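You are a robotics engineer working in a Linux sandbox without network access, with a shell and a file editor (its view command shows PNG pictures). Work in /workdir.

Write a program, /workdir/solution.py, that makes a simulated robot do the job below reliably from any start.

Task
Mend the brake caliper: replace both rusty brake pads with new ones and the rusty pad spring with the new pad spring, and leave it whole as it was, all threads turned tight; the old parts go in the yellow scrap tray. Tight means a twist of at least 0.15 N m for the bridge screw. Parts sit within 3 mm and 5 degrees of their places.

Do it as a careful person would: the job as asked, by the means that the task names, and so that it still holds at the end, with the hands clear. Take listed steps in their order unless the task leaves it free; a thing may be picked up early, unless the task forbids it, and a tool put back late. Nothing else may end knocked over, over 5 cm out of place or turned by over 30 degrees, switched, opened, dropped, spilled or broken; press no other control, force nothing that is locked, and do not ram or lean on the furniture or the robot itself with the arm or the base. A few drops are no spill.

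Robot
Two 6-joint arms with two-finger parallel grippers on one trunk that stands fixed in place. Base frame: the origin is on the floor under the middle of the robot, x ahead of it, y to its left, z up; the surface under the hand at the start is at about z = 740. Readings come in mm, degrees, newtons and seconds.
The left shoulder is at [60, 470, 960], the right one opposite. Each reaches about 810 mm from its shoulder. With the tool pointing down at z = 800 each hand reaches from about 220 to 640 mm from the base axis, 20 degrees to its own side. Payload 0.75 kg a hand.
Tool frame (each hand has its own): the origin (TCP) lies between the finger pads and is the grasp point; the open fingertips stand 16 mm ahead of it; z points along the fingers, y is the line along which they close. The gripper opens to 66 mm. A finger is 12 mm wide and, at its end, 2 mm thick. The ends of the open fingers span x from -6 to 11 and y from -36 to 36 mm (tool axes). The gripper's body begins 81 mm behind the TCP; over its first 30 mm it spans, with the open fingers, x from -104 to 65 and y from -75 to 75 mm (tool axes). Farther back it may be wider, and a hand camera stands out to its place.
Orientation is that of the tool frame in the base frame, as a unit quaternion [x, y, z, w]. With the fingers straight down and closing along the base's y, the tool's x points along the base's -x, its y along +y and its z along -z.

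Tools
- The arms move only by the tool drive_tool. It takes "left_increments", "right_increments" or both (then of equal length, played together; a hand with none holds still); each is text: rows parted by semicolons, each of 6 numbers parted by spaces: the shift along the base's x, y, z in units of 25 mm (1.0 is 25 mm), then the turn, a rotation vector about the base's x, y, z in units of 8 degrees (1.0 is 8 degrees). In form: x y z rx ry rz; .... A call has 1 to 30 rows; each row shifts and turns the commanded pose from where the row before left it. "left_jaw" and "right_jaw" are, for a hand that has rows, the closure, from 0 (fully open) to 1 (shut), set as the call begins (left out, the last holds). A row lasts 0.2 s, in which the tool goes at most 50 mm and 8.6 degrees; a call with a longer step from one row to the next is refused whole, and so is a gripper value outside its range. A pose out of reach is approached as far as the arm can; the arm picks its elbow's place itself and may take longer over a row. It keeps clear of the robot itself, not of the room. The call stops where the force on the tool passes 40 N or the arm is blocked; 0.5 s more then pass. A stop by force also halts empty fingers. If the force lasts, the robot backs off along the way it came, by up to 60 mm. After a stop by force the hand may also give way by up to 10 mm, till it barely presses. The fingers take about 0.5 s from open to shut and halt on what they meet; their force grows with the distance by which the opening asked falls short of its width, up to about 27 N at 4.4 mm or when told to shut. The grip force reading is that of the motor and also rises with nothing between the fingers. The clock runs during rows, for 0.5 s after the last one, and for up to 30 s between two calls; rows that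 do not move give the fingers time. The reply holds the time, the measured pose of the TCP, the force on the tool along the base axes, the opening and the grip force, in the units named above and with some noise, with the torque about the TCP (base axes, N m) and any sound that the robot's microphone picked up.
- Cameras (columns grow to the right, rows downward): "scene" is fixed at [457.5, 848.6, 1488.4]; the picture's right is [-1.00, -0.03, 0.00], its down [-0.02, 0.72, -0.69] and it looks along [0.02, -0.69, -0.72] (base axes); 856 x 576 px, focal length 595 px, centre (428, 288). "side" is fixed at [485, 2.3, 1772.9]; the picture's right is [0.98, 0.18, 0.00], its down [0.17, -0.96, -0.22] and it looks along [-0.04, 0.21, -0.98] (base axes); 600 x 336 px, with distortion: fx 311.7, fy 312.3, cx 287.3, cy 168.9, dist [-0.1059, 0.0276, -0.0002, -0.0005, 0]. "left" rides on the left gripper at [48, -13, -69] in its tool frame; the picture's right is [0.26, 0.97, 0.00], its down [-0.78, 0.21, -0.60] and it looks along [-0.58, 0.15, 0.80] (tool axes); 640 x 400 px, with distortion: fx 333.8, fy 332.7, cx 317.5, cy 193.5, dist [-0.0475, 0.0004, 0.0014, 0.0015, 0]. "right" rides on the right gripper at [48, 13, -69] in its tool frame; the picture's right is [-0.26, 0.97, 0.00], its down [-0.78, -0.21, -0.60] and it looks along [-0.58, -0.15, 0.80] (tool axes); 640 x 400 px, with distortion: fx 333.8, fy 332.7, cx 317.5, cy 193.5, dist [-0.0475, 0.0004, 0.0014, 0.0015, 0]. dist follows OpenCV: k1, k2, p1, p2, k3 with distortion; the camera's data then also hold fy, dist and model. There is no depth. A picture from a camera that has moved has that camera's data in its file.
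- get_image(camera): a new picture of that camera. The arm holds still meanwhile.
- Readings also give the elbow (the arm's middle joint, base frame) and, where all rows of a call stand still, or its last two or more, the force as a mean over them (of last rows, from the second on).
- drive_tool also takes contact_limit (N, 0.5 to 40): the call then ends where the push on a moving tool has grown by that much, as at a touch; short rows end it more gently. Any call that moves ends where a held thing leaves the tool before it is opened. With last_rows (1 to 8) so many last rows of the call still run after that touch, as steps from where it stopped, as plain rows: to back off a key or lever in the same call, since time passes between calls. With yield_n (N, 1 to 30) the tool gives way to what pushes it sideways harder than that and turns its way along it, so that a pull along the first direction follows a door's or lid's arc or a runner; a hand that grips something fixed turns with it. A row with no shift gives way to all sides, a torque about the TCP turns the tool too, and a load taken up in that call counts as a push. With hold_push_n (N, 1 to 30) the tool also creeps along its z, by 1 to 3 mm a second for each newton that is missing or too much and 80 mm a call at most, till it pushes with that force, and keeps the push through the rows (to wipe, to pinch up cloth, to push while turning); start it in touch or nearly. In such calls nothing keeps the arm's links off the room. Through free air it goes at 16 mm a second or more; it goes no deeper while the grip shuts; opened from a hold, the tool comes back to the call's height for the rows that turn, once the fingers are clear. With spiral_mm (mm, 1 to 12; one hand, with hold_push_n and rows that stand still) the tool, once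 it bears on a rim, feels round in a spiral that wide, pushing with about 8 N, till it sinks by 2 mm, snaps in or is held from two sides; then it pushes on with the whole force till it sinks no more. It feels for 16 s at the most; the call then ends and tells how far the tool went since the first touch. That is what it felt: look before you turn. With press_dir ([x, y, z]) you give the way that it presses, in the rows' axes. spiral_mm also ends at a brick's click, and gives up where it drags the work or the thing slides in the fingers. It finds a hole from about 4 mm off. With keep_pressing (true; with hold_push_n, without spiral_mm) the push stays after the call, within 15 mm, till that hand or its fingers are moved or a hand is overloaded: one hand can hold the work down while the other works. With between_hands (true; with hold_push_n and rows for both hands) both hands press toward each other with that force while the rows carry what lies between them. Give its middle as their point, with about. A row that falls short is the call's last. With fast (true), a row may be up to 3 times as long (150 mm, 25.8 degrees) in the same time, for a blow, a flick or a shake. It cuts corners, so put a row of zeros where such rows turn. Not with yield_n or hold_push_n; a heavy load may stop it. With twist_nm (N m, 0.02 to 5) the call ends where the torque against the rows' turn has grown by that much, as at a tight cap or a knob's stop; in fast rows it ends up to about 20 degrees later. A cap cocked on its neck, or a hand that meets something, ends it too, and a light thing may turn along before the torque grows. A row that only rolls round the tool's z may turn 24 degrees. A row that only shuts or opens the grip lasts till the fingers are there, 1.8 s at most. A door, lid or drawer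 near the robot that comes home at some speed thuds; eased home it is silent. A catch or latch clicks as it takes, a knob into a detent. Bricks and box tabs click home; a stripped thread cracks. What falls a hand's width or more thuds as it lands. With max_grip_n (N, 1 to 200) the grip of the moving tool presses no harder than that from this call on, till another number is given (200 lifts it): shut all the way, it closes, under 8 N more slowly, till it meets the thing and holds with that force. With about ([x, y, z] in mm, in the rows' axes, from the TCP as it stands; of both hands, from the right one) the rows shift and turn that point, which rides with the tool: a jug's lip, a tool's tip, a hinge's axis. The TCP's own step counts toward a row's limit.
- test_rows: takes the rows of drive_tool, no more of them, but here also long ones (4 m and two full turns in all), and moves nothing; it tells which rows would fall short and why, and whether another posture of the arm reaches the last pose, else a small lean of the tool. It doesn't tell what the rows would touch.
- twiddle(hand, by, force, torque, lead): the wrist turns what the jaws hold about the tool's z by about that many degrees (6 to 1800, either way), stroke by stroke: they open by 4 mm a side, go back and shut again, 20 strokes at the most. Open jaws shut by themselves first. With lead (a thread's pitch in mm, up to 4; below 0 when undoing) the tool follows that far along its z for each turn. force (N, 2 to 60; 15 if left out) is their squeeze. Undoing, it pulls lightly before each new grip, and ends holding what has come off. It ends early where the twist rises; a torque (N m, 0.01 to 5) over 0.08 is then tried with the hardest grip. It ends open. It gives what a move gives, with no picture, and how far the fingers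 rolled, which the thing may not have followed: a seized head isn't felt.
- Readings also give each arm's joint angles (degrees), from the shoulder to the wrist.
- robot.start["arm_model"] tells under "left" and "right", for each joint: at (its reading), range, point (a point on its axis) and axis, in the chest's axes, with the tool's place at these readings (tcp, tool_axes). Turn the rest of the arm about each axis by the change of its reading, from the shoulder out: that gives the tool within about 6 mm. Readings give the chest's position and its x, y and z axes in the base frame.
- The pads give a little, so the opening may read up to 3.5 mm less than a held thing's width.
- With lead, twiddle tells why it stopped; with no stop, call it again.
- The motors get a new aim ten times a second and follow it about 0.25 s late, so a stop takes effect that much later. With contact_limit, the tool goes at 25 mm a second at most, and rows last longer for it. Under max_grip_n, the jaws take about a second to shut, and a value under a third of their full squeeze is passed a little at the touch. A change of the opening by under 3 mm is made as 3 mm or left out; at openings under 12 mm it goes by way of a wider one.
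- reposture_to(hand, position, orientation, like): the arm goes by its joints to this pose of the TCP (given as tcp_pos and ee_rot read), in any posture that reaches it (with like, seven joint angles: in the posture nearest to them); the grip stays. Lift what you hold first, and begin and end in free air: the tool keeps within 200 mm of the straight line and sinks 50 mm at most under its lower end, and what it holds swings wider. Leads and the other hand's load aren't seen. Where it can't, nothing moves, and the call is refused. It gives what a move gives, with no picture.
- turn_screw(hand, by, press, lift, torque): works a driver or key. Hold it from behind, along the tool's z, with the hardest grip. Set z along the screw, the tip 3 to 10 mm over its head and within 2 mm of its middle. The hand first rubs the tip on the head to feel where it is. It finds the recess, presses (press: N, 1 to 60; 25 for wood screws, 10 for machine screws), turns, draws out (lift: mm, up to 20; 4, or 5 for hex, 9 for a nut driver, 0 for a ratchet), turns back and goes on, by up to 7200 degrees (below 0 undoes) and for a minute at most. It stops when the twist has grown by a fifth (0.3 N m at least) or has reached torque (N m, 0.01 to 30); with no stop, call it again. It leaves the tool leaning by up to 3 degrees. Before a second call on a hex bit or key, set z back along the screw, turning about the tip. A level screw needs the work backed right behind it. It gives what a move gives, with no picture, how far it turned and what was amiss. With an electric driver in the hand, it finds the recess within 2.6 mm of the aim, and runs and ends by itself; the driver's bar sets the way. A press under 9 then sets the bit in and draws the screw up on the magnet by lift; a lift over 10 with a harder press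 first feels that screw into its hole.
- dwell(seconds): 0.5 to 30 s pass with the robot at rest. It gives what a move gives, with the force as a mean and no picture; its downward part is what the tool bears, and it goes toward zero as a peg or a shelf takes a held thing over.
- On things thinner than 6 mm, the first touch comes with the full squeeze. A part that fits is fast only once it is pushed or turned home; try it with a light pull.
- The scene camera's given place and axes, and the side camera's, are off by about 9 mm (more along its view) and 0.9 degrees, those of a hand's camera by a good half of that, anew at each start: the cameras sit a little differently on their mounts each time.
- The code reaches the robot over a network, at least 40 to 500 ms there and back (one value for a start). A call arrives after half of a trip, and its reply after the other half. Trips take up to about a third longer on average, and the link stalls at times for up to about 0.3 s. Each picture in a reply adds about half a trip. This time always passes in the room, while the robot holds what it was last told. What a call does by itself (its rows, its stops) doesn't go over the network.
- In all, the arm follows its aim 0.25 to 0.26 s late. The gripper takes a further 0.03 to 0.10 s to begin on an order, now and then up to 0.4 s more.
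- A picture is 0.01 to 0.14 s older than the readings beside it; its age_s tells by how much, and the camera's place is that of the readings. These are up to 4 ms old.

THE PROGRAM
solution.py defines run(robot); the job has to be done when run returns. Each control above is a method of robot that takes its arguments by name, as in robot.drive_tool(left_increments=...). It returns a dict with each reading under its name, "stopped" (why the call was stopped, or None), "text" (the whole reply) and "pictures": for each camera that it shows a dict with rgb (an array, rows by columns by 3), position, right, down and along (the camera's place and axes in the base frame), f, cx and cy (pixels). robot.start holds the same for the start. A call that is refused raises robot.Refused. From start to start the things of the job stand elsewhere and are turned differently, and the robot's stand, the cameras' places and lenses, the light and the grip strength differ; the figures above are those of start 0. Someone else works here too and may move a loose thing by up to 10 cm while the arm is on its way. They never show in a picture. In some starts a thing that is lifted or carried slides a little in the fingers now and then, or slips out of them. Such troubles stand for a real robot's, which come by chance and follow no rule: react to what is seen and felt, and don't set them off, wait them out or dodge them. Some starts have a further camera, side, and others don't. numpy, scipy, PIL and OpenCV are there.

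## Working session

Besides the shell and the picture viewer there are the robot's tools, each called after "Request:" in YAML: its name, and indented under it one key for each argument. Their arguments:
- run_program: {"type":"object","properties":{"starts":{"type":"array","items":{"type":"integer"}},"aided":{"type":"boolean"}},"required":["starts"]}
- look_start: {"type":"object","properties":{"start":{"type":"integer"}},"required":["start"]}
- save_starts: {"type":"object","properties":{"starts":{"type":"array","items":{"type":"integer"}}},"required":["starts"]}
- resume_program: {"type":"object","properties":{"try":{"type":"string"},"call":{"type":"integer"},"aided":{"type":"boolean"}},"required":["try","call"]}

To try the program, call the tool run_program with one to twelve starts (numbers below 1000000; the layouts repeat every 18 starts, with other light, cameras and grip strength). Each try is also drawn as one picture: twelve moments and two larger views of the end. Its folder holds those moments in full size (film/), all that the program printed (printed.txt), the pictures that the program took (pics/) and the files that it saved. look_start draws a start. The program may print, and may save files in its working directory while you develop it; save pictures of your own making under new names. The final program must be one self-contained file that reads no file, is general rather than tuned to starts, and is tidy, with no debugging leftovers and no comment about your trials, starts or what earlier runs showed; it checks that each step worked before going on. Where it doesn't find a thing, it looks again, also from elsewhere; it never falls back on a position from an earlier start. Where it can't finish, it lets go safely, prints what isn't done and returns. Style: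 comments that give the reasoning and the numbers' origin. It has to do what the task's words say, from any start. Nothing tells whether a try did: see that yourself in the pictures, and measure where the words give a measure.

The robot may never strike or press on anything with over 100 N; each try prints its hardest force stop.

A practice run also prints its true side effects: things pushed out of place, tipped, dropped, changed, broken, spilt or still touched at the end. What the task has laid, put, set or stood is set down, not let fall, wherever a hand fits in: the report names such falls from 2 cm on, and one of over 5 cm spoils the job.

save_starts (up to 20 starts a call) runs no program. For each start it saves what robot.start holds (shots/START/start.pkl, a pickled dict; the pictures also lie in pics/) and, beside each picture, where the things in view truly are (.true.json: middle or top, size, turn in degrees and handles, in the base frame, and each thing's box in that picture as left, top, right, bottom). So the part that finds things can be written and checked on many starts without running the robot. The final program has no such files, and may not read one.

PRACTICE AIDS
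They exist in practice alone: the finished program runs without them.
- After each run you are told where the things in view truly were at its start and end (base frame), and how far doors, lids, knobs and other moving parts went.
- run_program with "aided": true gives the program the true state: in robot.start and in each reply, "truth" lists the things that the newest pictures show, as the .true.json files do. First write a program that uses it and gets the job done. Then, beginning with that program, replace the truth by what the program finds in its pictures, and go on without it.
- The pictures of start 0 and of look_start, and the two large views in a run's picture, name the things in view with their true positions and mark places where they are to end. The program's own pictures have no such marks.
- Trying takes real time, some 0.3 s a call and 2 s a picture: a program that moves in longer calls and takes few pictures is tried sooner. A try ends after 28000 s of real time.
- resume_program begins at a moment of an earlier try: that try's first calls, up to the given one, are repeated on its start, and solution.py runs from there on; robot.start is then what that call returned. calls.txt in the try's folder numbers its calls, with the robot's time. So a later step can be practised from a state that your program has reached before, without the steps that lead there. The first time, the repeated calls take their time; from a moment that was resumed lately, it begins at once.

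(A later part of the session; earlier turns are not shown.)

```bash
cd /workdir && cat src/j_job.py
```

```text
# ---------------------------------------------------------------------------------------------
# The job.
# ---------------------------------------------------------------------------------------------

def resting(height, period):
    return [pose((0, 0, BENCH + height), rot_z(yaw)) for yaw in range(0, period, 15)]


def make_pad(name, plate, lining):
    # The tab is 4.7 thick and stands 12 mm over the deck; the fingertips stop 2.5 mm above that.
    return Part(name, pad_shape(plate, lining), plate, resting(32, 360), pinches((-4.65, 0, 22.5), EX, 4.5, 10), 64)


def make_spring(name, paint):
    # By the sides of its hump; across its ends only if it cannot be reached otherwise.
    grips = pinches((0, 0, 3.5), EY, 20, 10) + pinches((0, 0, 4), EX, 37.3, 10, 4)
    makeshifts = [grip for skew in (-30, -15, 0, 15, 30) for slant in (-16, -8, 0, 8, 16) for x in (-10, 0, 10)
                  for grip in pinches((x, 0, 3.5), rot_z(skew) @ EY, 20, 12 + abs(skew) / 5,
                                      1 + abs(skew) / 10 + abs(slant) / 5, slant)]
    return Part(name, spring_shape(paint), paint, resting(0, 180), grips, 28, makeshifts)


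PAD_SEATS = [pose((side * PAD_SEAT, 0, PAD_HEIGHT), rot_z(90 + 90 * side)) for side in (-1, 1)]
SPRING_SEATS = [pose((0, 0, SPRING_SEAT), rot_z(yaw)) for yaw in (0, 180)]
BRIDGE_SEATS = [pose((0, 0, DECK), rot_z(yaw)) for yaw in (0, 180)]
SCREW_SEATS = [pose((0, side * SCREW_SPAN, HEAD_SEAT)) for side in (1, -1)]


class Job(Handler):
    def __init__(self, robot):
        self.caliper = Thing("caliper", caliper_shape(), RED, resting(0, 180))
        self.rack = Thing("rack", rack_shape(), BLUE, resting(0, 180))
        self.key = Thing("hex key", key_shape(), GREEN, resting(0, 360))
        self.tray = Thing("scrap tray", tray_shape(), YELLOW, resting(0, 180))
        self.bridge = Part("bridge", bridge_shape(), YELLOW, resting(0, 180), pinches((0, 0, 9.5), EX, 25.2, 7), 30)
        self.screws = [Thing(which + " screw", screw_shape()) for which in ("first", "second")]
        self.old_pads = [make_pad("rusty pad", RUST, RUST) for _ in range(2)]
        self.new_pads = [make_pad("new pad", BLUE, DARK) for _ in range(2)]
        self.old_spring, self.new_spring = make_spring("rusty spring", RUST), make_spring("new spring", STEEL)
        super().__init__(robot, [self.caliper, self.rack, self.key, self.tray, self.bridge, *self.screws,
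                                 *self.old_pads, *self.new_pads, self.old_spring, self.new_spring])

    def steps(self):
        first, second = self.screws
        return [("find the parts", self.survey),
                ("undo the first screw", lambda: Spinner(self, first).undo()),
                ("undo the second screw", lambda: Spinner(self, second).undo()),
                ("take off the bridge", self.remove_bridge),
                ("scrap the rusty spring", lambda: self.scrap(self.old_spring)),
                ("scrap the first rusty pad", lambda: self.scrap(self.old_pads[0])),
                ("scrap the second rusty pad", lambda: self.scrap(self.old_pads[1])),
                ("fit the first new pad", self.fit_pad),
                ("fit the second new pad", self.fit_pad),
                ("fit the new spring", self.fit_spring),
                ("put the bridge back", self.fit_bridge),
                ("drop the first screw into its hole", lambda: Spinner(self, first).centre()),
                ("drop the second screw into its hole", lambda: Spinner(self, second).centre()),
                ("tighten the first screw", lambda: Spinner(self, first).tighten()),
                ("tighten the second screw", lambda: Spinner(self, second).tighten())]

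    def attempt(self, step):
        """Runs a step. After a mishap it frees the hand and begins that step again."""
        for tries_left in range(5, -1, -1):
            try:
                self.free_hand()
                return step()
            except Trouble as trouble:
                if isinstance(trouble, Lost):
                    self.forget(trouble.thing)
                if not tries_left:
                    raise
                print("  %s; trying again" % trouble)

    def free_hand(self):
        """Sets down what the hand holds, or draws it back from what it is at."""
        arm = self.busy
        if arm and arm.held:
            places = self.bench_places(arm.held)
            way = norm(places[:, :3, 3] - arm.place()[:3, 3], axis=1) / 200
            self.set_down(arm, None, self.best_place(arm, places, 25, way))
        elif arm and self.room(arm.place(), arm.gap, self.scenery()) < 5:
            arm.open_to(max(arm.gap, 20))
            arm.glide(backed(arm.place(), 30), 5)

    def need(self, thing, fitted=None):
        if fitted is None:
            fitted = [(part, part.local) for part in self.things if part.base is thing]
        if not self.find(thing, fitted):
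            raise Trouble("the %s is nowhere to be seen" % thing.name)

    def survey(self):
        for arm in self.arms:
            self.learn_fingers(Picture(self.robot.start["pictures"][arm.side]), arm)
        for arm in self.arms:
            self.go(arm, PARKED)
        self.need(self.caliper, [(self.bridge, BRIDGE_SEATS[0]), *zip(self.screws, SCREW_SEATS),
                                 *zip(self.old_pads, PAD_SEATS), (self.old_spring, SPRING_SEATS[0])])
        # Views from several sides tell each arm's joint errors apart.
        for arm in sorted(self.arms, key=lambda each: each is not self.busy):
            seen = [self.inspect(self.caliper, distance, bearing, [arm], [self.bridge])
                    for distance, bearing in ((300, 0), (230, -70), (200, 70), (180, 140), (180, -130))]
            if sum(seen) < 2:
                raise Trouble("the %s hand does not see the caliper" % arm.side)
        self.need(self.rack, [(pad, pose((x, 0, 36))) for pad, x in zip(self.new_pads, (-27, 27))])
        self.sort_out_pads()
        self.find(self.key, tries=5)    # only to keep clear of it
        self.need(self.new_spring)
        self.need(self.tray)
        self.floor = BENCH

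    def sort_out_pads(self):
        """Tells which way each new pad's lining faces, by which of the two outlines fits better."""
        agreed = np.zeros((2, 2))
        for bearing in (-60, 60):
            self.inspect(self.rack, 200, bearing)
            arm = self.busy
            picture = self.snap(arm)
            for k, pad in enumerate(self.new_pads):
                for flip in (0, 1):
                    place = pad.place() @ pose(rotation=rot_z(180 * flip))
                    agreed[k, flip] += fit(picture, arm.camera(), [(pad.shape, place)], self.scenery(arm, [pad]),
                                           spread(.4, .4), place[:3, 3]).count
        for pad, flip in zip(self.new_pads, agreed.argmax(1)):
            self.put(pad, self.rack, pad.local @ pose(rotation=rot_z(180 * flip)), spread((.7, 1.5, .5), 1))

    def take(self, part, places, lift, care=1., extra=0.):
        """Gets a part into a hand that can bring it to one of the places, by way of the bench if need be."""
        for _ in range(3):
            if not part.known():
                self.need(part)
            part.offer(part.proper)
            cost, arm, grip, relay = self.plan(part, places, lift, care, extra)
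            if np.isinf(cost):
                self.add_makeshifts(part)
                cost, arm, grip, relay = self.plan(part, places, lift, care, extra)
            if np.isinf(cost):
                raise Trouble("no hand can bring the %s to its place" % part.name)
            self.pick(arm, part, grip)
            if relay is None:
                return arm
            self.set_down(arm, None, relay)
        raise Trouble("no good grip on the " + part.name)

    def best_place(self, arm, places, lift, extra=0.):
        """Of these places, the one that suits the grip the hand has."""
        part = arm.held
        costs = self.strains(part, places, lift)[self.arms.index(arm), :, arm.grip] + extra
        _, index = cheapest(costs, lambda p: self.clear(part, places[p], arm.grip))
        if index is None:
            raise Trouble("the %s cannot be put down from this grip" % part.name)
        return places[index]

    def remove_bridge(self):
        """The loose screws hang in the bridge and go with it."""
        self.hang_screws(SCREW_FREE)
        places = self.bench_places(self.bridge)
        way = norm(places[:, :3, 3] - self.caliper.place()[:3, 3], axis=1) / 200
        # The middle of the bench is the only part that both arms reach; it is kept free.
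        extra = way + 3 * (abs(places[:, 1, 3]) < 130)
        arm = self.take(self.bridge, places, 25, extra=extra)
        self.hang_screws(0)
        self.set_down(arm, None, self.best_place(arm, places, 25, extra))
        self.hang_screws(9)

    def hang_screws(self, rise):
        for screw, seat in zip(self.screws, SCREW_SEATS):
            self.put(screw, self.bridge, raised(seat, rise - DECK), SURE)

    def tray_places(self, part):
        """Poses on the tray's floor, 12 mm from its wall and 15 mm from the other scrap."""
        others = [(each.shape, each.on(self.tray)) for each in self.riders(self.tray) if each is not self.tray]
        places = []
        for local in (pose((x, y, TRAY_FLOOR + part.rests[0][2, 3] - BENCH), rot_z(yaw))
                      for x in range(-48, 49, 16) for y in range(-72, 73, 18) for yaw in range(0, 360, 20)):
            points = carry(local, part.shape.spots[::8])
            if (abs(points[:, :2]) < (63, 88)).all() and all(
                    shape.clearance(carry(inv(place), points)).min() > 15 for shape, place in others):
                places.append(local)
        return self.tray.place() @ np.array(places).reshape(-1, 4, 4)

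    def scrap(self, part):
        if not self.inspect(self.tray, 300):
            self.need(self.tray)
        places = self.tray_places(part)
        # Scrap goes near the wall, which leaves room for the rest.
        extra = -abs(carry(inv(self.tray.place()), places[:, :3, 3])[:, 0]) / 100 + .5
        arm = self.take(part, places, 50, extra=extra)
        local = inv(self.tray.place()) @ self.best_place(arm, places, 50, extra)
        self.travel(arm, self.carrying(arm, raised(self.tray.place() @ local, 50)))
        self.check_hold(arm, self.tray)
        self.set_down(arm, self.tray, local)

    def fit_pad(self):
        """Of the pads and seats left, takes the pairing that strains the arms least."""
        pads = [pad for pad in self.new_pads if pad.base is not self.caliper]
        seats = [seat for seat in PAD_SEATS if not any(
            pad.base is self.caliper and pad.local[0, 3] * seat[0, 3] > 0 for pad in self.new_pads)]
        places = self.caliper.place() @ np.array(seats)
        if len(pads) == 2:
            costs = [sum(self.plan(pad, place[None], pad.draw, 2)[0] for pad, place in zip(order, places))
                     for order in (pads, pads[::-1])]
            pads = pads[::1 if costs[0] < costs[1] else -1]
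        arm = self.take(pads[0], places[:1], pads[0].draw, 2)
        self.hover(arm, seats[0], 70)
        # The window is 2 mm longer than the pad; the slot beside the disc 1.5 mm wider.
        outward = EX * np.sign(seats[0][0, 3])
        self.corner_first(arm, seats[0], EY, 41, 52, 10, [
            (6, -4.5, -3.5 * outward, 1), (-7, -4.5, -3.5 * outward, 1), (-7, 4, 3 * outward, 1),
            (-13, 3.5, 3 * outward, 0), (-30, 1, 3 * outward, 0), (-48, 0, outward, 0)])
        self.seat(arm, seats[0])

    def fit_spring(self):
        places = self.caliper.place() @ np.array(SPRING_SEATS)
        arm = self.take(self.new_spring, places, 28, 2)
        seat = inv(self.caliper.place()) @ self.best_place(arm, places, 28)
        self.hover(arm, seat, 35)
        # It passes between the tabs, 18 mm above its seat, with 1.8 mm to spare on either side.
        self.corner_first(arm, seat, EX, 19, 18, 15, [
            (5, -3.5, ORIGIN, 1), (-5, -3.5, ORIGIN, 1), (-5, 4, ORIGIN, 1), (-9, 3.5, ORIGIN, 0)])
        arm.settle(self.carrying(arm, raised(self.caliper.place() @ seat, 9)), 1, 2)
        self.seat(arm, seat)

    def hover(self, arm, seat, height):
        """Brings the held part over a seat, by way of a place from which both show well."""
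        for back in (45, 0):
            tool = backed(self.carrying(arm, raised(self.caliper.place() @ seat, height)), back)
            if arm.joints_for(tool) is not None:
                self.travel(arm, tool)
                self.check_hold(arm, self.caliper)

    def corner_first(self, arm, seat, along, half, rim, tilt, stages):
        """Enters a close opening with one lower corner, then slides to that end and levels out.

        The arm's aim scatters by more than the play, but a tilted part has several mm of it.
        Each stage gives that corner's height over the rim, its shift toward its own end, a
        further shift, and whether the part is still tilted. All is in the caliper's axes."""
        def tool(end, height, shift, aside, tilted):
            corner = seat[:3, 3] + end * half + EZ * arm.held.shape.corners[:, 2].min()
            local = turned(seat, np.cross(EZ, end) * tilt * tilted, corner)
            return self.carrying(arm, self.caliper.place() @ shifted(local, end * shift + aside + EZ * (rim + height)))

        end = min((along, -along), key=lambda each: arm.strain(tool(each, *stages[0])))
        lowest = carry(arm.held.on(arm), EZ * arm.held.shape.corners[:, 2].min())
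        arm.glide(tool(end, *stages[0]), 5)
        arm.settle(tool(end, *stages[0]), 1.2, 2, lowest)
        self.check_hold(arm, self.caliper)
        arm.settle(tool(end, *stages[0]), 1.2, 2, lowest)
        for stage in stages[1:]:
            if arm.lower(tool(end, *stage), 2.5, lowest, (0, 3)) > 3.5:
                arm.glide(raised(tool(end, *stages[0]), 10), 4)
                raise Trouble("the %s does not go into the caliper" % arm.held.name)

    def seat(self, arm, seat):
        part = arm.held
        if arm.lower(self.carrying(arm, self.caliper.place() @ seat), 1) > 2.5:
            arm.glide(raised(arm.place(), part.draw), 4)
            raise Trouble("the %s does not reach its seat" % part.name)
        self.release(arm, self.caliper, seat, spread(1, 1.5))
        self.check_place(arm, part)

    def fit_bridge(self):
        places = self.caliper.place() @ np.array(BRIDGE_SEATS)
        self.inspect(self.bridge, 170, 90)
        arm = self.take(self.bridge, places, 30, 2)
        self.hang_screws(0)
        seat = inv(self.caliper.place()) @ self.best_place(arm, places, 30)
        self.hover(arm, seat, 30)

        def tool(height, shift=ORIGIN):
            return self.carrying(arm, shifted(self.caliper.place() @ seat, shift + EZ * height))

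        arm.glide(tool(16), 4)
        arm.settle(tool(16), .8, 1.5)
        high = arm.lower(tool(0), 1.5, presses=(2, 4))
        # Its hollow feet go over bushes 4 mm high; on top of them it circles until it drops.
        for radius in (1.5, 3, 4.5):
            for angle in range(0, 360, 90):
                if high > 2:
                    arm.follow(arm.path_through([tool(-3, rot_z(angle + more) @ EX * radius)
                                                 for more in (22, 45, 67, 90)]), touching=True)
                    high = -arm.miss(tool(0))[2]
        if high > 2:
            arm.glide(tool(30), 4)
            raise Trouble("the bridge does not sit down")
        self.release(arm, self.caliper, seat, spread(.5, .5))
        for screw, place in zip(self.screws, SCREW_SEATS):
            self.put(screw, self.caliper, raised(place, SCREW_FREE), spread(.3, 1))


def run(robot):
    job = Job(robot)
    steps = job.steps()
    try:
        while steps:
            print(steps[0][0])
            job.attempt(steps[0][1])
            steps.pop(0)
        print("The caliper is mended.")
    except Trouble as trouble:
        print("Stopped, since %s. Not done: %s." % (trouble, "; ".join(name for name, _ in steps)))
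    job.free_hand()
    job.use(None)
```

```bash
cd /workdir && cat src/e_arm.py
```

```text
# ---------------------------------------------------------------------------------------------
# The arms. Joint angles here: azimuth, upper arm from upright, elbow bend, forearm roll, wrist
# bend, tool roll. All zero is the arm stretched straight up.
# ---------------------------------------------------------------------------------------------

DOWN = np.diag([-1., 1, -1])        # fingers straight down, closing along the base's y
TIP = np.array([3., 0, 16])         # between the fingertips, in the tool's axes
FULL_GAP = 66.
# The ranges of robot.start["arm_model"] in these angles, less a margin for sag. The elbow keeps
# 17 degrees of bend, since a stretched arm cannot correct its reach.
LOWEST = np.array([-170, -85, 17, -165, 12, -168.])
HIGHEST = np.array([170, 80.3, 160, 165, 121, 168.])
# Half of the band in which each joint's friction holds it still, from reversing small steps.
FRICTION = np.array([.15, .8, .42, .15, .2, .15])
# Where the middle of that band lies, since the arm sags, and by how much this may differ.
SAG, SAG_RANGE = np.array([[0, -.8, -.55, 0, 0, 0], [.3, .9, .8, .4, .5, .4]])
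PARKED = np.array([0, -20, 115, 0, 85, 0.])
STILL = "0 0 0 0 0 0"


class Trouble(Exception):
    """A step did not work."""


class Lost(Trouble):
    """A thing is not where it was believed to be."""

    def __init__(self, thing, how):
        super().__init__("the %s %s" % (thing.name, how))
        self.thing = thing


class Arm:
    """One arm: its kinematics, its calibration and moves that land where they are meant to."""

    def __init__(self, robot, side):
        self.robot, self.side = robot, side
        model = robot.start["arm_model"][side]
        points = np.array(model["point"])
        self.shoulder = points[1] + np.round(robot.start["chest position"])
        self.links = [norm(b - a) for a, b in
                      ((points[1], points[3]), (points[3], points[5]), (points[5], model["tcp"]))]
        self.sag, self.held, self.adrift, self.touching = SAG, None, True, False
        self.base = None
        self.joints = self.aim = self.inverse(self.reading(robot.start))
        self.note(robot.start)
        self.mount = inv(self.reading(robot.start)) @ camera_pose(robot.start["pictures"][side])
        # Joint offsets (6), shoulder shift (3), sag of shoulder and elbow (2), camera mount (6),
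        # and what is left over near the posture of the last picture (6).
        self.errors, self.seen_at = np.zeros(23), self.joints

    def reading(self, reply):
        return pose(reply[self.side + "_tcp_pos"],
                    Rotation.from_quat(reply[self.side + "_ee_rot"]).as_matrix())

    def chain(self, q):
        """Elbow, wrist and the tool's pose, as the motors would report them."""
        base = rot_z(q[0])
        upper, fore = base @ rot_y(q[1]), base @ rot_y(q[1] + q[2])
        tool = fore @ rot_z(q[3]) @ rot_y(q[4]) @ rot_z(q[5])
        elbow = self.shoulder + self.links[0] * upper[:, 2]
        wrist = elbow + self.links[1] * fore[:, 2]
        return elbow, wrist, pose(wrist + self.links[2] * tool[:, 2], tool)

    def forward(self, q):
        return self.chain(q)[2]

    def inverse(self, tools):
        """Joints for one or many reported poses, elbow up; beyond reach it comes out straight."""
        upper, fore, hand = self.links
        wrist = tools[..., :3, 3] - hand * tools[..., :3, 2] - self.shoulder
        far = norm(wrist, axis=-1)
        rise, inner, bend = np.arccos(np.clip(
            [wrist[..., 2] / far, (far ** 2 + upper ** 2 - fore ** 2) / (2 * upper * far),
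             (far ** 2 - upper ** 2 - fore ** 2) / (2 * upper * fore)], -1, 1))
        azimuth, pitch = np.arctan2(wrist[..., 1], wrist[..., 0]), rise - inner + bend
        ca, sa, cp, sp = np.cos(azimuth), np.sin(azimuth), np.cos(pitch), np.sin(pitch)
        forearm = np.array([[ca * cp, sa * cp, -sp], [-sa, ca, 0 * ca], [ca * sp, sa * sp, cp]])
        m = np.einsum("ij...,...jk->ik...", forearm, tools[..., :3, :3])
        return np.degrees(np.stack([azimuth, rise - inner, bend, np.arctan2(m[1, 2], m[0, 2]),
                                    np.arccos(np.clip(m[2, 2], -1, 1)), np.arctan2(m[2, 1], -m[2, 0])], -1))

    def rough_joints(self, tools):
        return self.inverse(shifted(tools, -self.errors[6:9])) - self.errors[:6]

    def strain(self, tools):
        """How ill poses suit the arm: its aim scatters as it stretches and as the hand leans."""
        q = self.rough_joints(tools)
        lean = np.degrees(np.arccos(np.clip(-tools[..., 2, 2], -1, 1)))
        spare = np.minimum(q - LOWEST, HIGHEST - q).min(-1)
        cost = (np.clip(50 - q[..., 2], 0, None) / 11) ** 2 + (lean / 22) ** 2 + (q[..., 5] / 200) ** 2
        return np.where(spare > 3, cost + np.clip(7 - spare, 0, None) ** 2 / 4, np.inf)

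    def nearness(self, q):
        return np.exp(-.5 * np.sum(((q - self.seen_at) / (15, 15, 25, 25, 25, 80)) ** 2))

    def place(self, q=None):
        """The true pose of the tool at these joint readings."""
        q, errors = self.joints if q is None else q, self.errors
        bent = q + errors[:6]
        bent[1:3] += errors[9:11] * (np.sin(np.radians([q[1], q[1] + q[2]])) - (.75, 1))
        tool = shifted(self.forward(bent), errors[6:9])
        return motion(errors[17:] * self.nearness(q), tool[:3, 3]) @ tool

    def camera(self, tool=None):
        return (self.place() if tool is None else tool) @ motion(self.errors[11:17], TIP) @ self.mount

    def joints_for(self, tool):
        """The readings at which the tool truly has this pose; None if the arm cannot take it."""
        q = self.rough_joints(tool)
        for _ in range(2):
            q = self.inverse(tool @ inv(self.place(q)) @ self.forward(q))
        return q if np.all((q >= LOWEST) & (q <= HIGHEST)) else None

    def note(self, reply):
        self.reply = reply
        self.gap = reply[self.side + "_finger_gap"]
        self.joints = self.inverse(self.reading(reply))

    def anchor(self):
        """Rows are steps from the robot's own command; this sets that command to a known pose."""
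        aim = self.forward(self.aim)
        try:
            self.note(self.robot.reposture_to(
                hand=self.side, position=aim[:3, 3].tolist(), like=self.reply[self.side + "_joint angles"],
                orientation=Rotation.from_matrix(aim[:3, :3]).as_quat().tolist()))
            self.adrift = bool(self.reply["stopped"])
        except self.robot.Refused:
            self.adrift = True

    def drive(self, aims, jaw=None, wait=0, rest=0, **options):
        """Plays joint aims, one a row. Returns the reason if the robot stopped the call."""
        if self.adrift:
            self.anchor()
        poses, rows = [self.forward(q) for q in (self.aim, *aims)], []
        for a, b in zip(poses, poses[1:]):
            row = change_between(a, b) / (25, 25, 25, 8, 8, 8)
            parts = int(max(norm(row[:3]) / 1.95, norm(row[3:]) / 1.07)) + 1
            rows += [" ".join("%.6f" % x for x in row / parts)] * parts
        rows = [STILL] * wait + rows + [STILL] * rest
        if jaw is not None:
            options[self.side + "_jaw"] = float(np.clip(jaw, 0, 1))
        for first in range(0, len(rows), 30):
            options[self.side + "_increments"] = ";".join(rows[first:first + 30])
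            reply = self.robot.drive_tool(**options)
            self.note(reply)
            stopped = reply["stopped"] or ("out of reach" in reply["text"] and "out of reach")
            if stopped:
                self.aim = self.joints + self.sag
                self.anchor()
                if self.held and "left the tool" in stopped:
                    raise Lost(self.held, "slipped out of the fingers")
                return stopped
        if len(aims):
            self.aim = aims[-1]

    def follow(self, path, touching=False, **options):
        """Moves the joints along a path, the aims leading each joint by its sag and friction."""
        lead, band = self.aim - self.joints, 1.3 * FRICTION
        if not (self.touching or self.adrift):
            self.sag = np.clip(self.sag, lead - band, lead + band).clip(SAG - SAG_RANGE, SAG + SAG_RANGE)
        aims, slack, last = [], np.clip(lead - self.sag, -band, band), self.joints
        for q in path:
            step = q - last
            wanted = np.sign(step) * np.maximum(FRICTION, np.sign(step) * slack)
            slack = slack + (wanted - slack) * np.clip(abs(step) / .08, 0, 1)
            aims.append(q + self.sag + slack)
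            last = q
        self.touching = touching
        return self.drive(aims, **options)

    def path_through(self, poses):
        path = [self.joints_for(tool) for tool in poses]
        if any(q is None for q in path):
            raise Trouble("the %s arm cannot reach %s" % (self.side, poses[-1][:3, 3].round()))
        return path

    def glide(self, target, pace=8., **options):
        """Goes straight to a pose, in rows of `pace` mm and at most half as many degrees."""
        start = self.place()
        change = change_between(start, target)
        count = int(max(norm(change[:3]), 2 * norm(change[3:])) / pace) + 1
        poses = [motion(change * (k + 1) / count, start[:3, 3]) @ start for k in range(count)]
        return self.follow(self.path_through(poses), **options)

    def miss(self, target, point=TIP):
        """How far a point of the tool is from where the target pose puts it, and the turn left."""
        tool = self.place()
        return change_between(tool, target, carry(tool, point))

    def settle(self, target, sideways=1., upright=1.5, point=TIP, tries=6):
        """Nudges the tool in free air until it is at the pose; friction leaves it short at first."""
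        for _ in range(tries):
            miss, tool = self.miss(target, point), self.place()
            if norm(miss[:2]) < sideways and abs(miss[2]) < upright and norm(miss[3:]) < 1.2:
                return True
            miss[3:] *= norm(miss[3:]) > 1
            self.glide(motion(miss, carry(tool, point)) @ tool, 10)
        return False

    def lower(self, target, enough=1.5, point=TIP, presses=(1, 4, 7)):
        """Sinks to a pose against light contact, and tells how far above it the tool stays.

        The arm gives about 2 mm for each newton, so aiming 7 mm too deep is still a light push."""
        for press in presses:
            self.glide(raised(target, -press), 3, touching=True)
            high = -self.miss(target, point)[2]
            if high < enough:
                break
        return high

    def open_to(self, gap):
        self.drive([], jaw=1 - gap / FULL_GAP, rest=2)

    def shut(self):
        self.drive([], jaw=1, rest=4)
```

```bash
cd /workdir && cat src/f_cell.py src/g_move.py
```

```text
# ---------------------------------------------------------------------------------------------
# What the program believes about the work cell, and how pictures correct it.
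# ---------------------------------------------------------------------------------------------

# Deviations of Arm.errors before any picture: the task's figures for the joints and the camera's
# mount, and what such a model leaves unexplained (0.4 mm, 0.15 degrees).
ARM_DOUBT = np.r_[1.2, 1.2, 1.5, 3, 3, 3, 4, 4, 3, .7, .7, 6, 4, 6, .4, .4, .4, .4, .4, .4, .15, .15, .15]
SURE = spread(.05, .05)


def standing(mm, degrees):
    """The doubt about a thing that rests on a level surface."""
    return spread((mm, mm, .3), (.2, .2, degrees))


class Thing:
    """A shape on a base: a fixture, another part, a hand, or (None) the bench.

    `local` is its pose in the base's axes, None while unknown; `errors` corrects that pose."""

    def __init__(self, name, shape, paint=None, rests=()):
        self.name, self.shape, self.paint, self.rests = name, shape, paint, rests
        self.base = self.local = self.last = None
        self.errors = np.zeros(6)

    def place(self):
        local = self.local @ motion(self.errors)
        return self.base.place() @ local if self.base else local

    def on(self, base):
        return inv(base.place()) @ self.place()

    def known(self):
        return self.local is not None and (not isinstance(self.base, Thing) or self.base.known())

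    def lineage(self):
        """Itself and all that carries it."""
        chain = [self]
        while chain[-1].base:
            chain.append(chain[-1].base)
        return chain


class Cell:
    """A Kalman filter over both arms' errors and the poses of all things."""

    def __init__(self, robot, things):
        self.robot, self.things = robot, things
        self.arms = [Arm(robot, side) for side in ("left", "right")]
        for arm in self.arms:
            arm.fingers = Thing("fingers", None)
            arm.fingers.base, arm.fingers.local = arm, np.eye(4)
        members = [*self.arms, *things, *(arm.fingers for arm in self.arms)]
        ends = np.cumsum([len(member.errors) for member in members])
        self.state, self.doubt = np.zeros(ends[-1]), np.zeros((ends[-1], ends[-1]))
        for member, end in zip(members, ends):
            member.span = np.arange(end - len(member.errors), end)
            member.errors = self.state[member.span[0]:end]
        for arm in self.arms:
            self.doubt[arm.span, arm.span] = ARM_DOUBT ** 2
        self.casts = {name: Picture(data).cast for name, data in robot.start["pictures"].items()}

    def put(self, thing, base, local, doubt):
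        """Starts the belief about a thing afresh; the doubt is about its own axes."""
        thing.base, thing.local, thing.errors[:] = base, local, 0
        self.doubt[thing.span] = self.doubt[:, thing.span] = 0
        self.doubt[np.ix_(thing.span, thing.span)] = doubt

    def widen(self, thing, doubt):
        self.doubt[np.ix_(thing.span, thing.span)] += doubt

    def forget(self, thing):
        """Gives up the belief about a thing, all but where it was last."""
        if thing.known():
            thing.last = thing.place()[:3, 3]
        for arm in self.arms:
            arm.held = None if arm.held is thing else arm.held
        self.put(thing, None, None, SURE)

    def riders(self, thing):
        return [other for other in self.things if other.known() and thing in other.lineage()]

    def scenery(self, arm=None, without=()):
        """All that is known to be there, with the arm's own fingers."""
        if arm:
            arm.fingers.shape = finger_shape(round(arm.gap, 1))
        return [(thing.shape, thing.place()) for thing in self.things + ([arm.fingers] if arm else [])
                if thing.known() and thing not in without]

    def picture(self, camera):
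        return Picture(self.robot.get_image(camera=camera)["pictures"][camera], self.casts[camera])

    def snap(self, arm):
        """A picture from the hand; the arm's left-over error is carried on to this posture."""
        picture = self.picture(arm.side)
        arm.joints = arm.inverse(picture.given @ inv(arm.mount))
        kept, local = arm.nearness(arm.joints) * .95, arm.span[-6:]
        self.state[local] *= kept
        self.doubt[local] *= kept
        self.doubt[:, local] *= kept
        self.doubt[local, local] += (1 - kept ** 2) * ARM_DOUBT[-6:] ** 2
        arm.seen_at = arm.joints
        return picture

    def learn(self, picture, arm, thing, along=(), count=30, share=.6):
        """Fits a thing's outline, with that of the things `along`, and corrects the state by it.

        Returns False, and changes nothing, if the picture does not show it about there."""
        others = [] if thing is arm.fingers else self.scenery(arm, (thing, *along))
        camera, place = arm.camera(), thing.place()
        about = carry(place, thing.shape.middle)
        slopes = np.zeros((6, len(self.state)))
        for k in np.unique(np.concatenate([member.span for member in (arm, *thing.lineage())])):
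            self.state[k] += .01
            slopes[:, k] = 100 * change_between(place, camera @ inv(arm.camera()) @ thing.place(), about)
            self.state[k] -= .01
        expected = slopes @ self.doubt @ slopes.T + spread(.1, .05)
        unsure = np.sqrt(np.trace(expected[:3, :3])) * picture.focal[0] / norm(about - camera[:3, 3])
        result = fit(picture, camera, [(each.shape, each.place()) for each in (thing, *along)], others,
                     expected, about, search=unsure > 6)
        change = change_between(np.eye(4), result.step, about)
        if not result.good(count, share) or change @ np.linalg.solve(expected, change) > 60:
            return False
        gain = self.doubt @ slopes.T @ np.linalg.inv(expected)
        self.state += gain @ change
        self.doubt -= gain @ (expected - result.covariance) @ gain.T
        return True

    def learn_fingers(self, picture, arm):
        """The fingers' outline tells how the camera sits on its mount."""
        arm.fingers.shape = finger_shape(round(arm.gap, 1))
        return self.learn(picture, arm, arm.fingers)


# ---------------------------------------------------------------------------------------------
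# Getting about without touching anything, and looking at things.
# ---------------------------------------------------------------------------------------------

STAND = (stand_shape(), pose((0, 0, BENCH)))
# Bench points to look at in turn when a thing has to be searched for all over.
LOOKOUTS = [(x, y) for x in (400, 600) for y in (-130, 130, -390, 390)]


def cheapest(costs, allowed, most=300):
    """The lowest finite cost in an array whose index passes a test, and that index."""
    for flat in np.argsort(costs, axis=None)[:most]:
        index = np.unravel_index(flat, costs.shape)
        if np.isfinite(costs[index]) and allowed(*index):
            return costs[index], index
    return np.inf, None


def leaning(arm, point, lean, yaw):
    """The fingertips at a point, the hand leaning back toward its shoulder, then turned about it."""
    out = unit((point - arm.shoulder) * (1, 1, 0))
    axes = turn(np.cross(out, EZ) * lean) @ rot_z(np.degrees(np.arctan2(out[1], out[0]))) @ DOWN
    return turned(pose(point - axes @ TIP, axes), EZ * yaw, point)


def sweep(start, goal, pace):
    """Joints along the even way from start to goal; a pace of 6 is about 50 mm a row."""
    count = int(abs(goal - start) @ (1.2, 1.2, 1, 1, 1, .8) / pace) + 1
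    return [start + (goal - start) * (k + 1) / count for k in range(count)]


class Mover(Cell):
    def __init__(self, robot, things):
        super().__init__(robot, things)
        self.busy, self.album = None, []
        self.floor = BENCH + 120    # until all is found the hands stay above everything on the bench

    def gaps(self, points, obstacles):
        """How far each point is from the bench, the stand and the obstacles (60 if farther)."""
        gaps = np.minimum(points[:, 2] - self.floor, 60.)
        for shape, place in (STAND, *obstacles):
            local = carry(inv(place), points)
            near = norm(local - shape.middle, axis=1) < shape.radius + 60
            if near.any():
                gaps[near] = np.minimum(gaps[near], shape.clearance(local[near]))
        return gaps

    def room(self, tool, gap, obstacles, close_work=False):
        """The least distance between the hand and anything else.

        For close work it is counted beyond a margin that grows from 0 at the tips to 7 mm."""
        hand = hand_shape(round(gap))
        points = np.vstack([hand.corners, hand.spots[::5]])
        margin = np.clip((TIP[2] - points[:, 2] - 8) / 5, 0, 7) * close_work
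        least = (self.gaps(carry(tool, points), obstacles) - margin).min()
        for shape, place in obstacles:
            corners = carry(inv(tool) @ place, shape.corners[::3])
            corners = corners[corners[:, 2] < -50]
            least = min(least, hand.clearance(corners).min(initial=60) - 7 * close_work)
        return least

    def use(self, arm):
        """Only one arm is over the bench at a time."""
        if self.busy not in (None, arm):
            self.go(self.busy, PARKED)
        self.busy = arm

    def go(self, arm, goal):
        """Goes to joint angles, over as high an arch as the things in between call for."""
        load = self.riders(arm.held) if arm.held else []
        obstacles = self.scenery(without=load)
        cargo = np.vstack([[TIP], *(carry(thing.on(arm), thing.shape.corners) for thing in load)])

        def room(q):
            tool = arm.place(q)
            return min(self.room(tool, arm.gap, obstacles), self.gaps(carry(tool, cargo), obstacles).min())

        start, pace = arm.joints, 4 if load else 6
        needed, best = min(20, room(start) - 3, room(goal) - 3), (-np.inf,)
        for lift in (0, 4, 8, 13, 20, 30):
            # Raising the upper arm lifts the hand, and the wrist makes up for its tilt.
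            high = [np.clip(q + (0, -lift, 0, 0, lift, 0), LOWEST, HIGHEST) for q in (start, goal)]
            path = sweep(start, high[0], 3) + sweep(*high, pace) + sweep(high[1], goal, 3)
            best = max(best, (min(room(q) for q in path), -lift, path if lift else path[1:-1]))
            if best[0] >= needed:
                break
        if best[0] < min(needed, 6):
            raise Trouble("the %s arm has no free way" % arm.side)
        stopped = arm.follow(best[2])
        if stopped:
            raise Trouble("the %s arm was stopped on its way: %s" % (arm.side, stopped))

    def travel(self, arm, tool):
        self.use(arm)
        self.go(arm, arm.path_through([tool])[0])

    def view(self, point, distance, bearing=0, arms=None):
        """Takes a hand to where its camera sees a point from about this bearing, unhidden.

        Returns that arm, or None if there is no such place."""
        arms = arms or [arm for arm in self.arms if arm.held] or self.arms
        obstacles = self.scenery(without=[arm.held for arm in self.arms])
        rolls, leans = np.arange(-140, 141, 20), (0, 12, 24, 36)
        # The fingers fill the picture's lower half, so the point is put 12 degrees above its middle.
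        sight = distance * unit(np.array([.05, -.22, 1]))

        def viewpoint(arm, lean, roll):
            axes = pose(rotation=leaning(arm, point, lean, 0)[:3, :3] @ rot_z(-roll))
            return shifted(axes, point - carry(arm.camera(axes), sight))

        def allowed(a, *index):
            tool = tools[(a, *index)]
            hidden = first_hit(arms[a].camera(tool), sight[None], obstacles)[0][0] < 1 - 45 / distance
            return not hidden and self.room(tool, arms[a].gap, obstacles) > (60 if arms[a].held else 25) - 1

        tools = np.array([[[viewpoint(arm, lean, roll) for roll in rolls] for lean in leans] for arm in arms])
        costs = np.array([arm.strain(each) / 3 + 2 * (arm is not self.busy) for arm, each in zip(arms, tools)])
        _, index = cheapest(costs + ((rolls - bearing) / 35) ** 2, allowed)
        if index is None:
            return None
        arm = arms[index[0]]
        self.travel(arm, tools[index])
        return arm

    def inspect(self, thing, distance, bearing=0, arms=None, along=()):
        """Looks at a thing with a hand's camera. Returns whether it is there."""
        top = carry(thing.place(), np.vstack([thing.shape.corners, thing.shape.middle]))
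        for farther in (1, 1.25, 1.55):
            arm = self.view(np.r_[top[-1, :2], top[:, 2].max()], distance * farther, bearing, arms)
            if arm:
                break
        else:
            return False
        picture = self.snap(arm)
        seen = self.learn(picture, arm, thing, along)
        if distance >= 200 and not arm.held:
            self.album.append((picture.paint[GREY] - picture.paint[STEEL] > .6, picture.lens, arm.camera()))
        return seen

    def lookouts(self, last):
        """Pictures to search in, with the camera's pose, what may hide things, and the error (mm)."""
        if last is not None:
            for bearing in (-60, 60):
                yield from self.lookout(last, 300, bearing)
        for name in sorted(set(self.casts) - {"left", "right"}):
            if self.busy and not self.busy.held:
                self.go(self.busy, PARKED)
            picture = self.picture(name)
            yield picture, picture.given, [STAND, *self.scenery()], 20
        for bearing in (0, 80, -80):
            for spot in LOOKOUTS:
                yield from self.lookout(spot, 380, bearing)

    def lookout(self, spot, distance, bearing):
        arm = self.view(np.r_[spot[:2], BENCH], distance, bearing)
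        if arm:
            picture = self.snap(arm)
            yield picture, arm.camera(), [STAND, *self.scenery(arm)], 15

    def find(self, thing, fitted=(), tries=30):
        """Searches the bench for a thing, and confirms it from nearer by.

        `fitted` lists the parts that sit in it, each with its place there."""
        self.forget(thing)
        for part, local in fitted:
            self.put(part, thing, local, SURE)
        whole = joined((thing.shape, np.eye(4)), *((part.shape, local) for part, local in fitted))
        for _, (picture, camera, others, error) in zip(range(tries), self.lookouts(thing.last)):
            for _, place in hunt(picture, camera, whole, thing.paint, thing.rests, others)[:1]:
                self.put(thing, None, level(place, thing.rests), upright_doubt(place, error, 3))
                if self.inspect(thing, 200 + 1.2 * whole.radius, along=[part for part, _ in fitted]):
                    return True
                self.forget(thing)
        return False

    def bare(self, points):
        """For each point, whether some earlier picture showed plain bench there."""
        seen = np.zeros(len(points), bool)
        for grey, lens, camera in self.album:
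            local = carry(inv(camera), points)
            pixels = lens.pixels(local)
            shown = lens.shows(pixels) & (local[:, 2] > 50)
            seen[shown] |= grey[tuple(np.int32(pixels[shown].T[::-1]))]
        return seen


def level(place, rests):
    """The resting pose nearest to a fitted one, at its spot and heading."""
    rest = max(rests, key=lambda each: each[2, :3] @ place[2, :3])
    return pose(np.r_[place[:2, 3], rest[2, 3]], rot_z(yaw_of(place @ inv(rest))) @ rest[:3, :3])


def upright_doubt(place, mm, degrees):
    """The doubt about a thing on the bench, in its own axes, whichever of its sides is up."""
    axes = np.kron(np.eye(2), place[:3, :3])
    return axes.T @ standing(mm, degrees) @ axes
```

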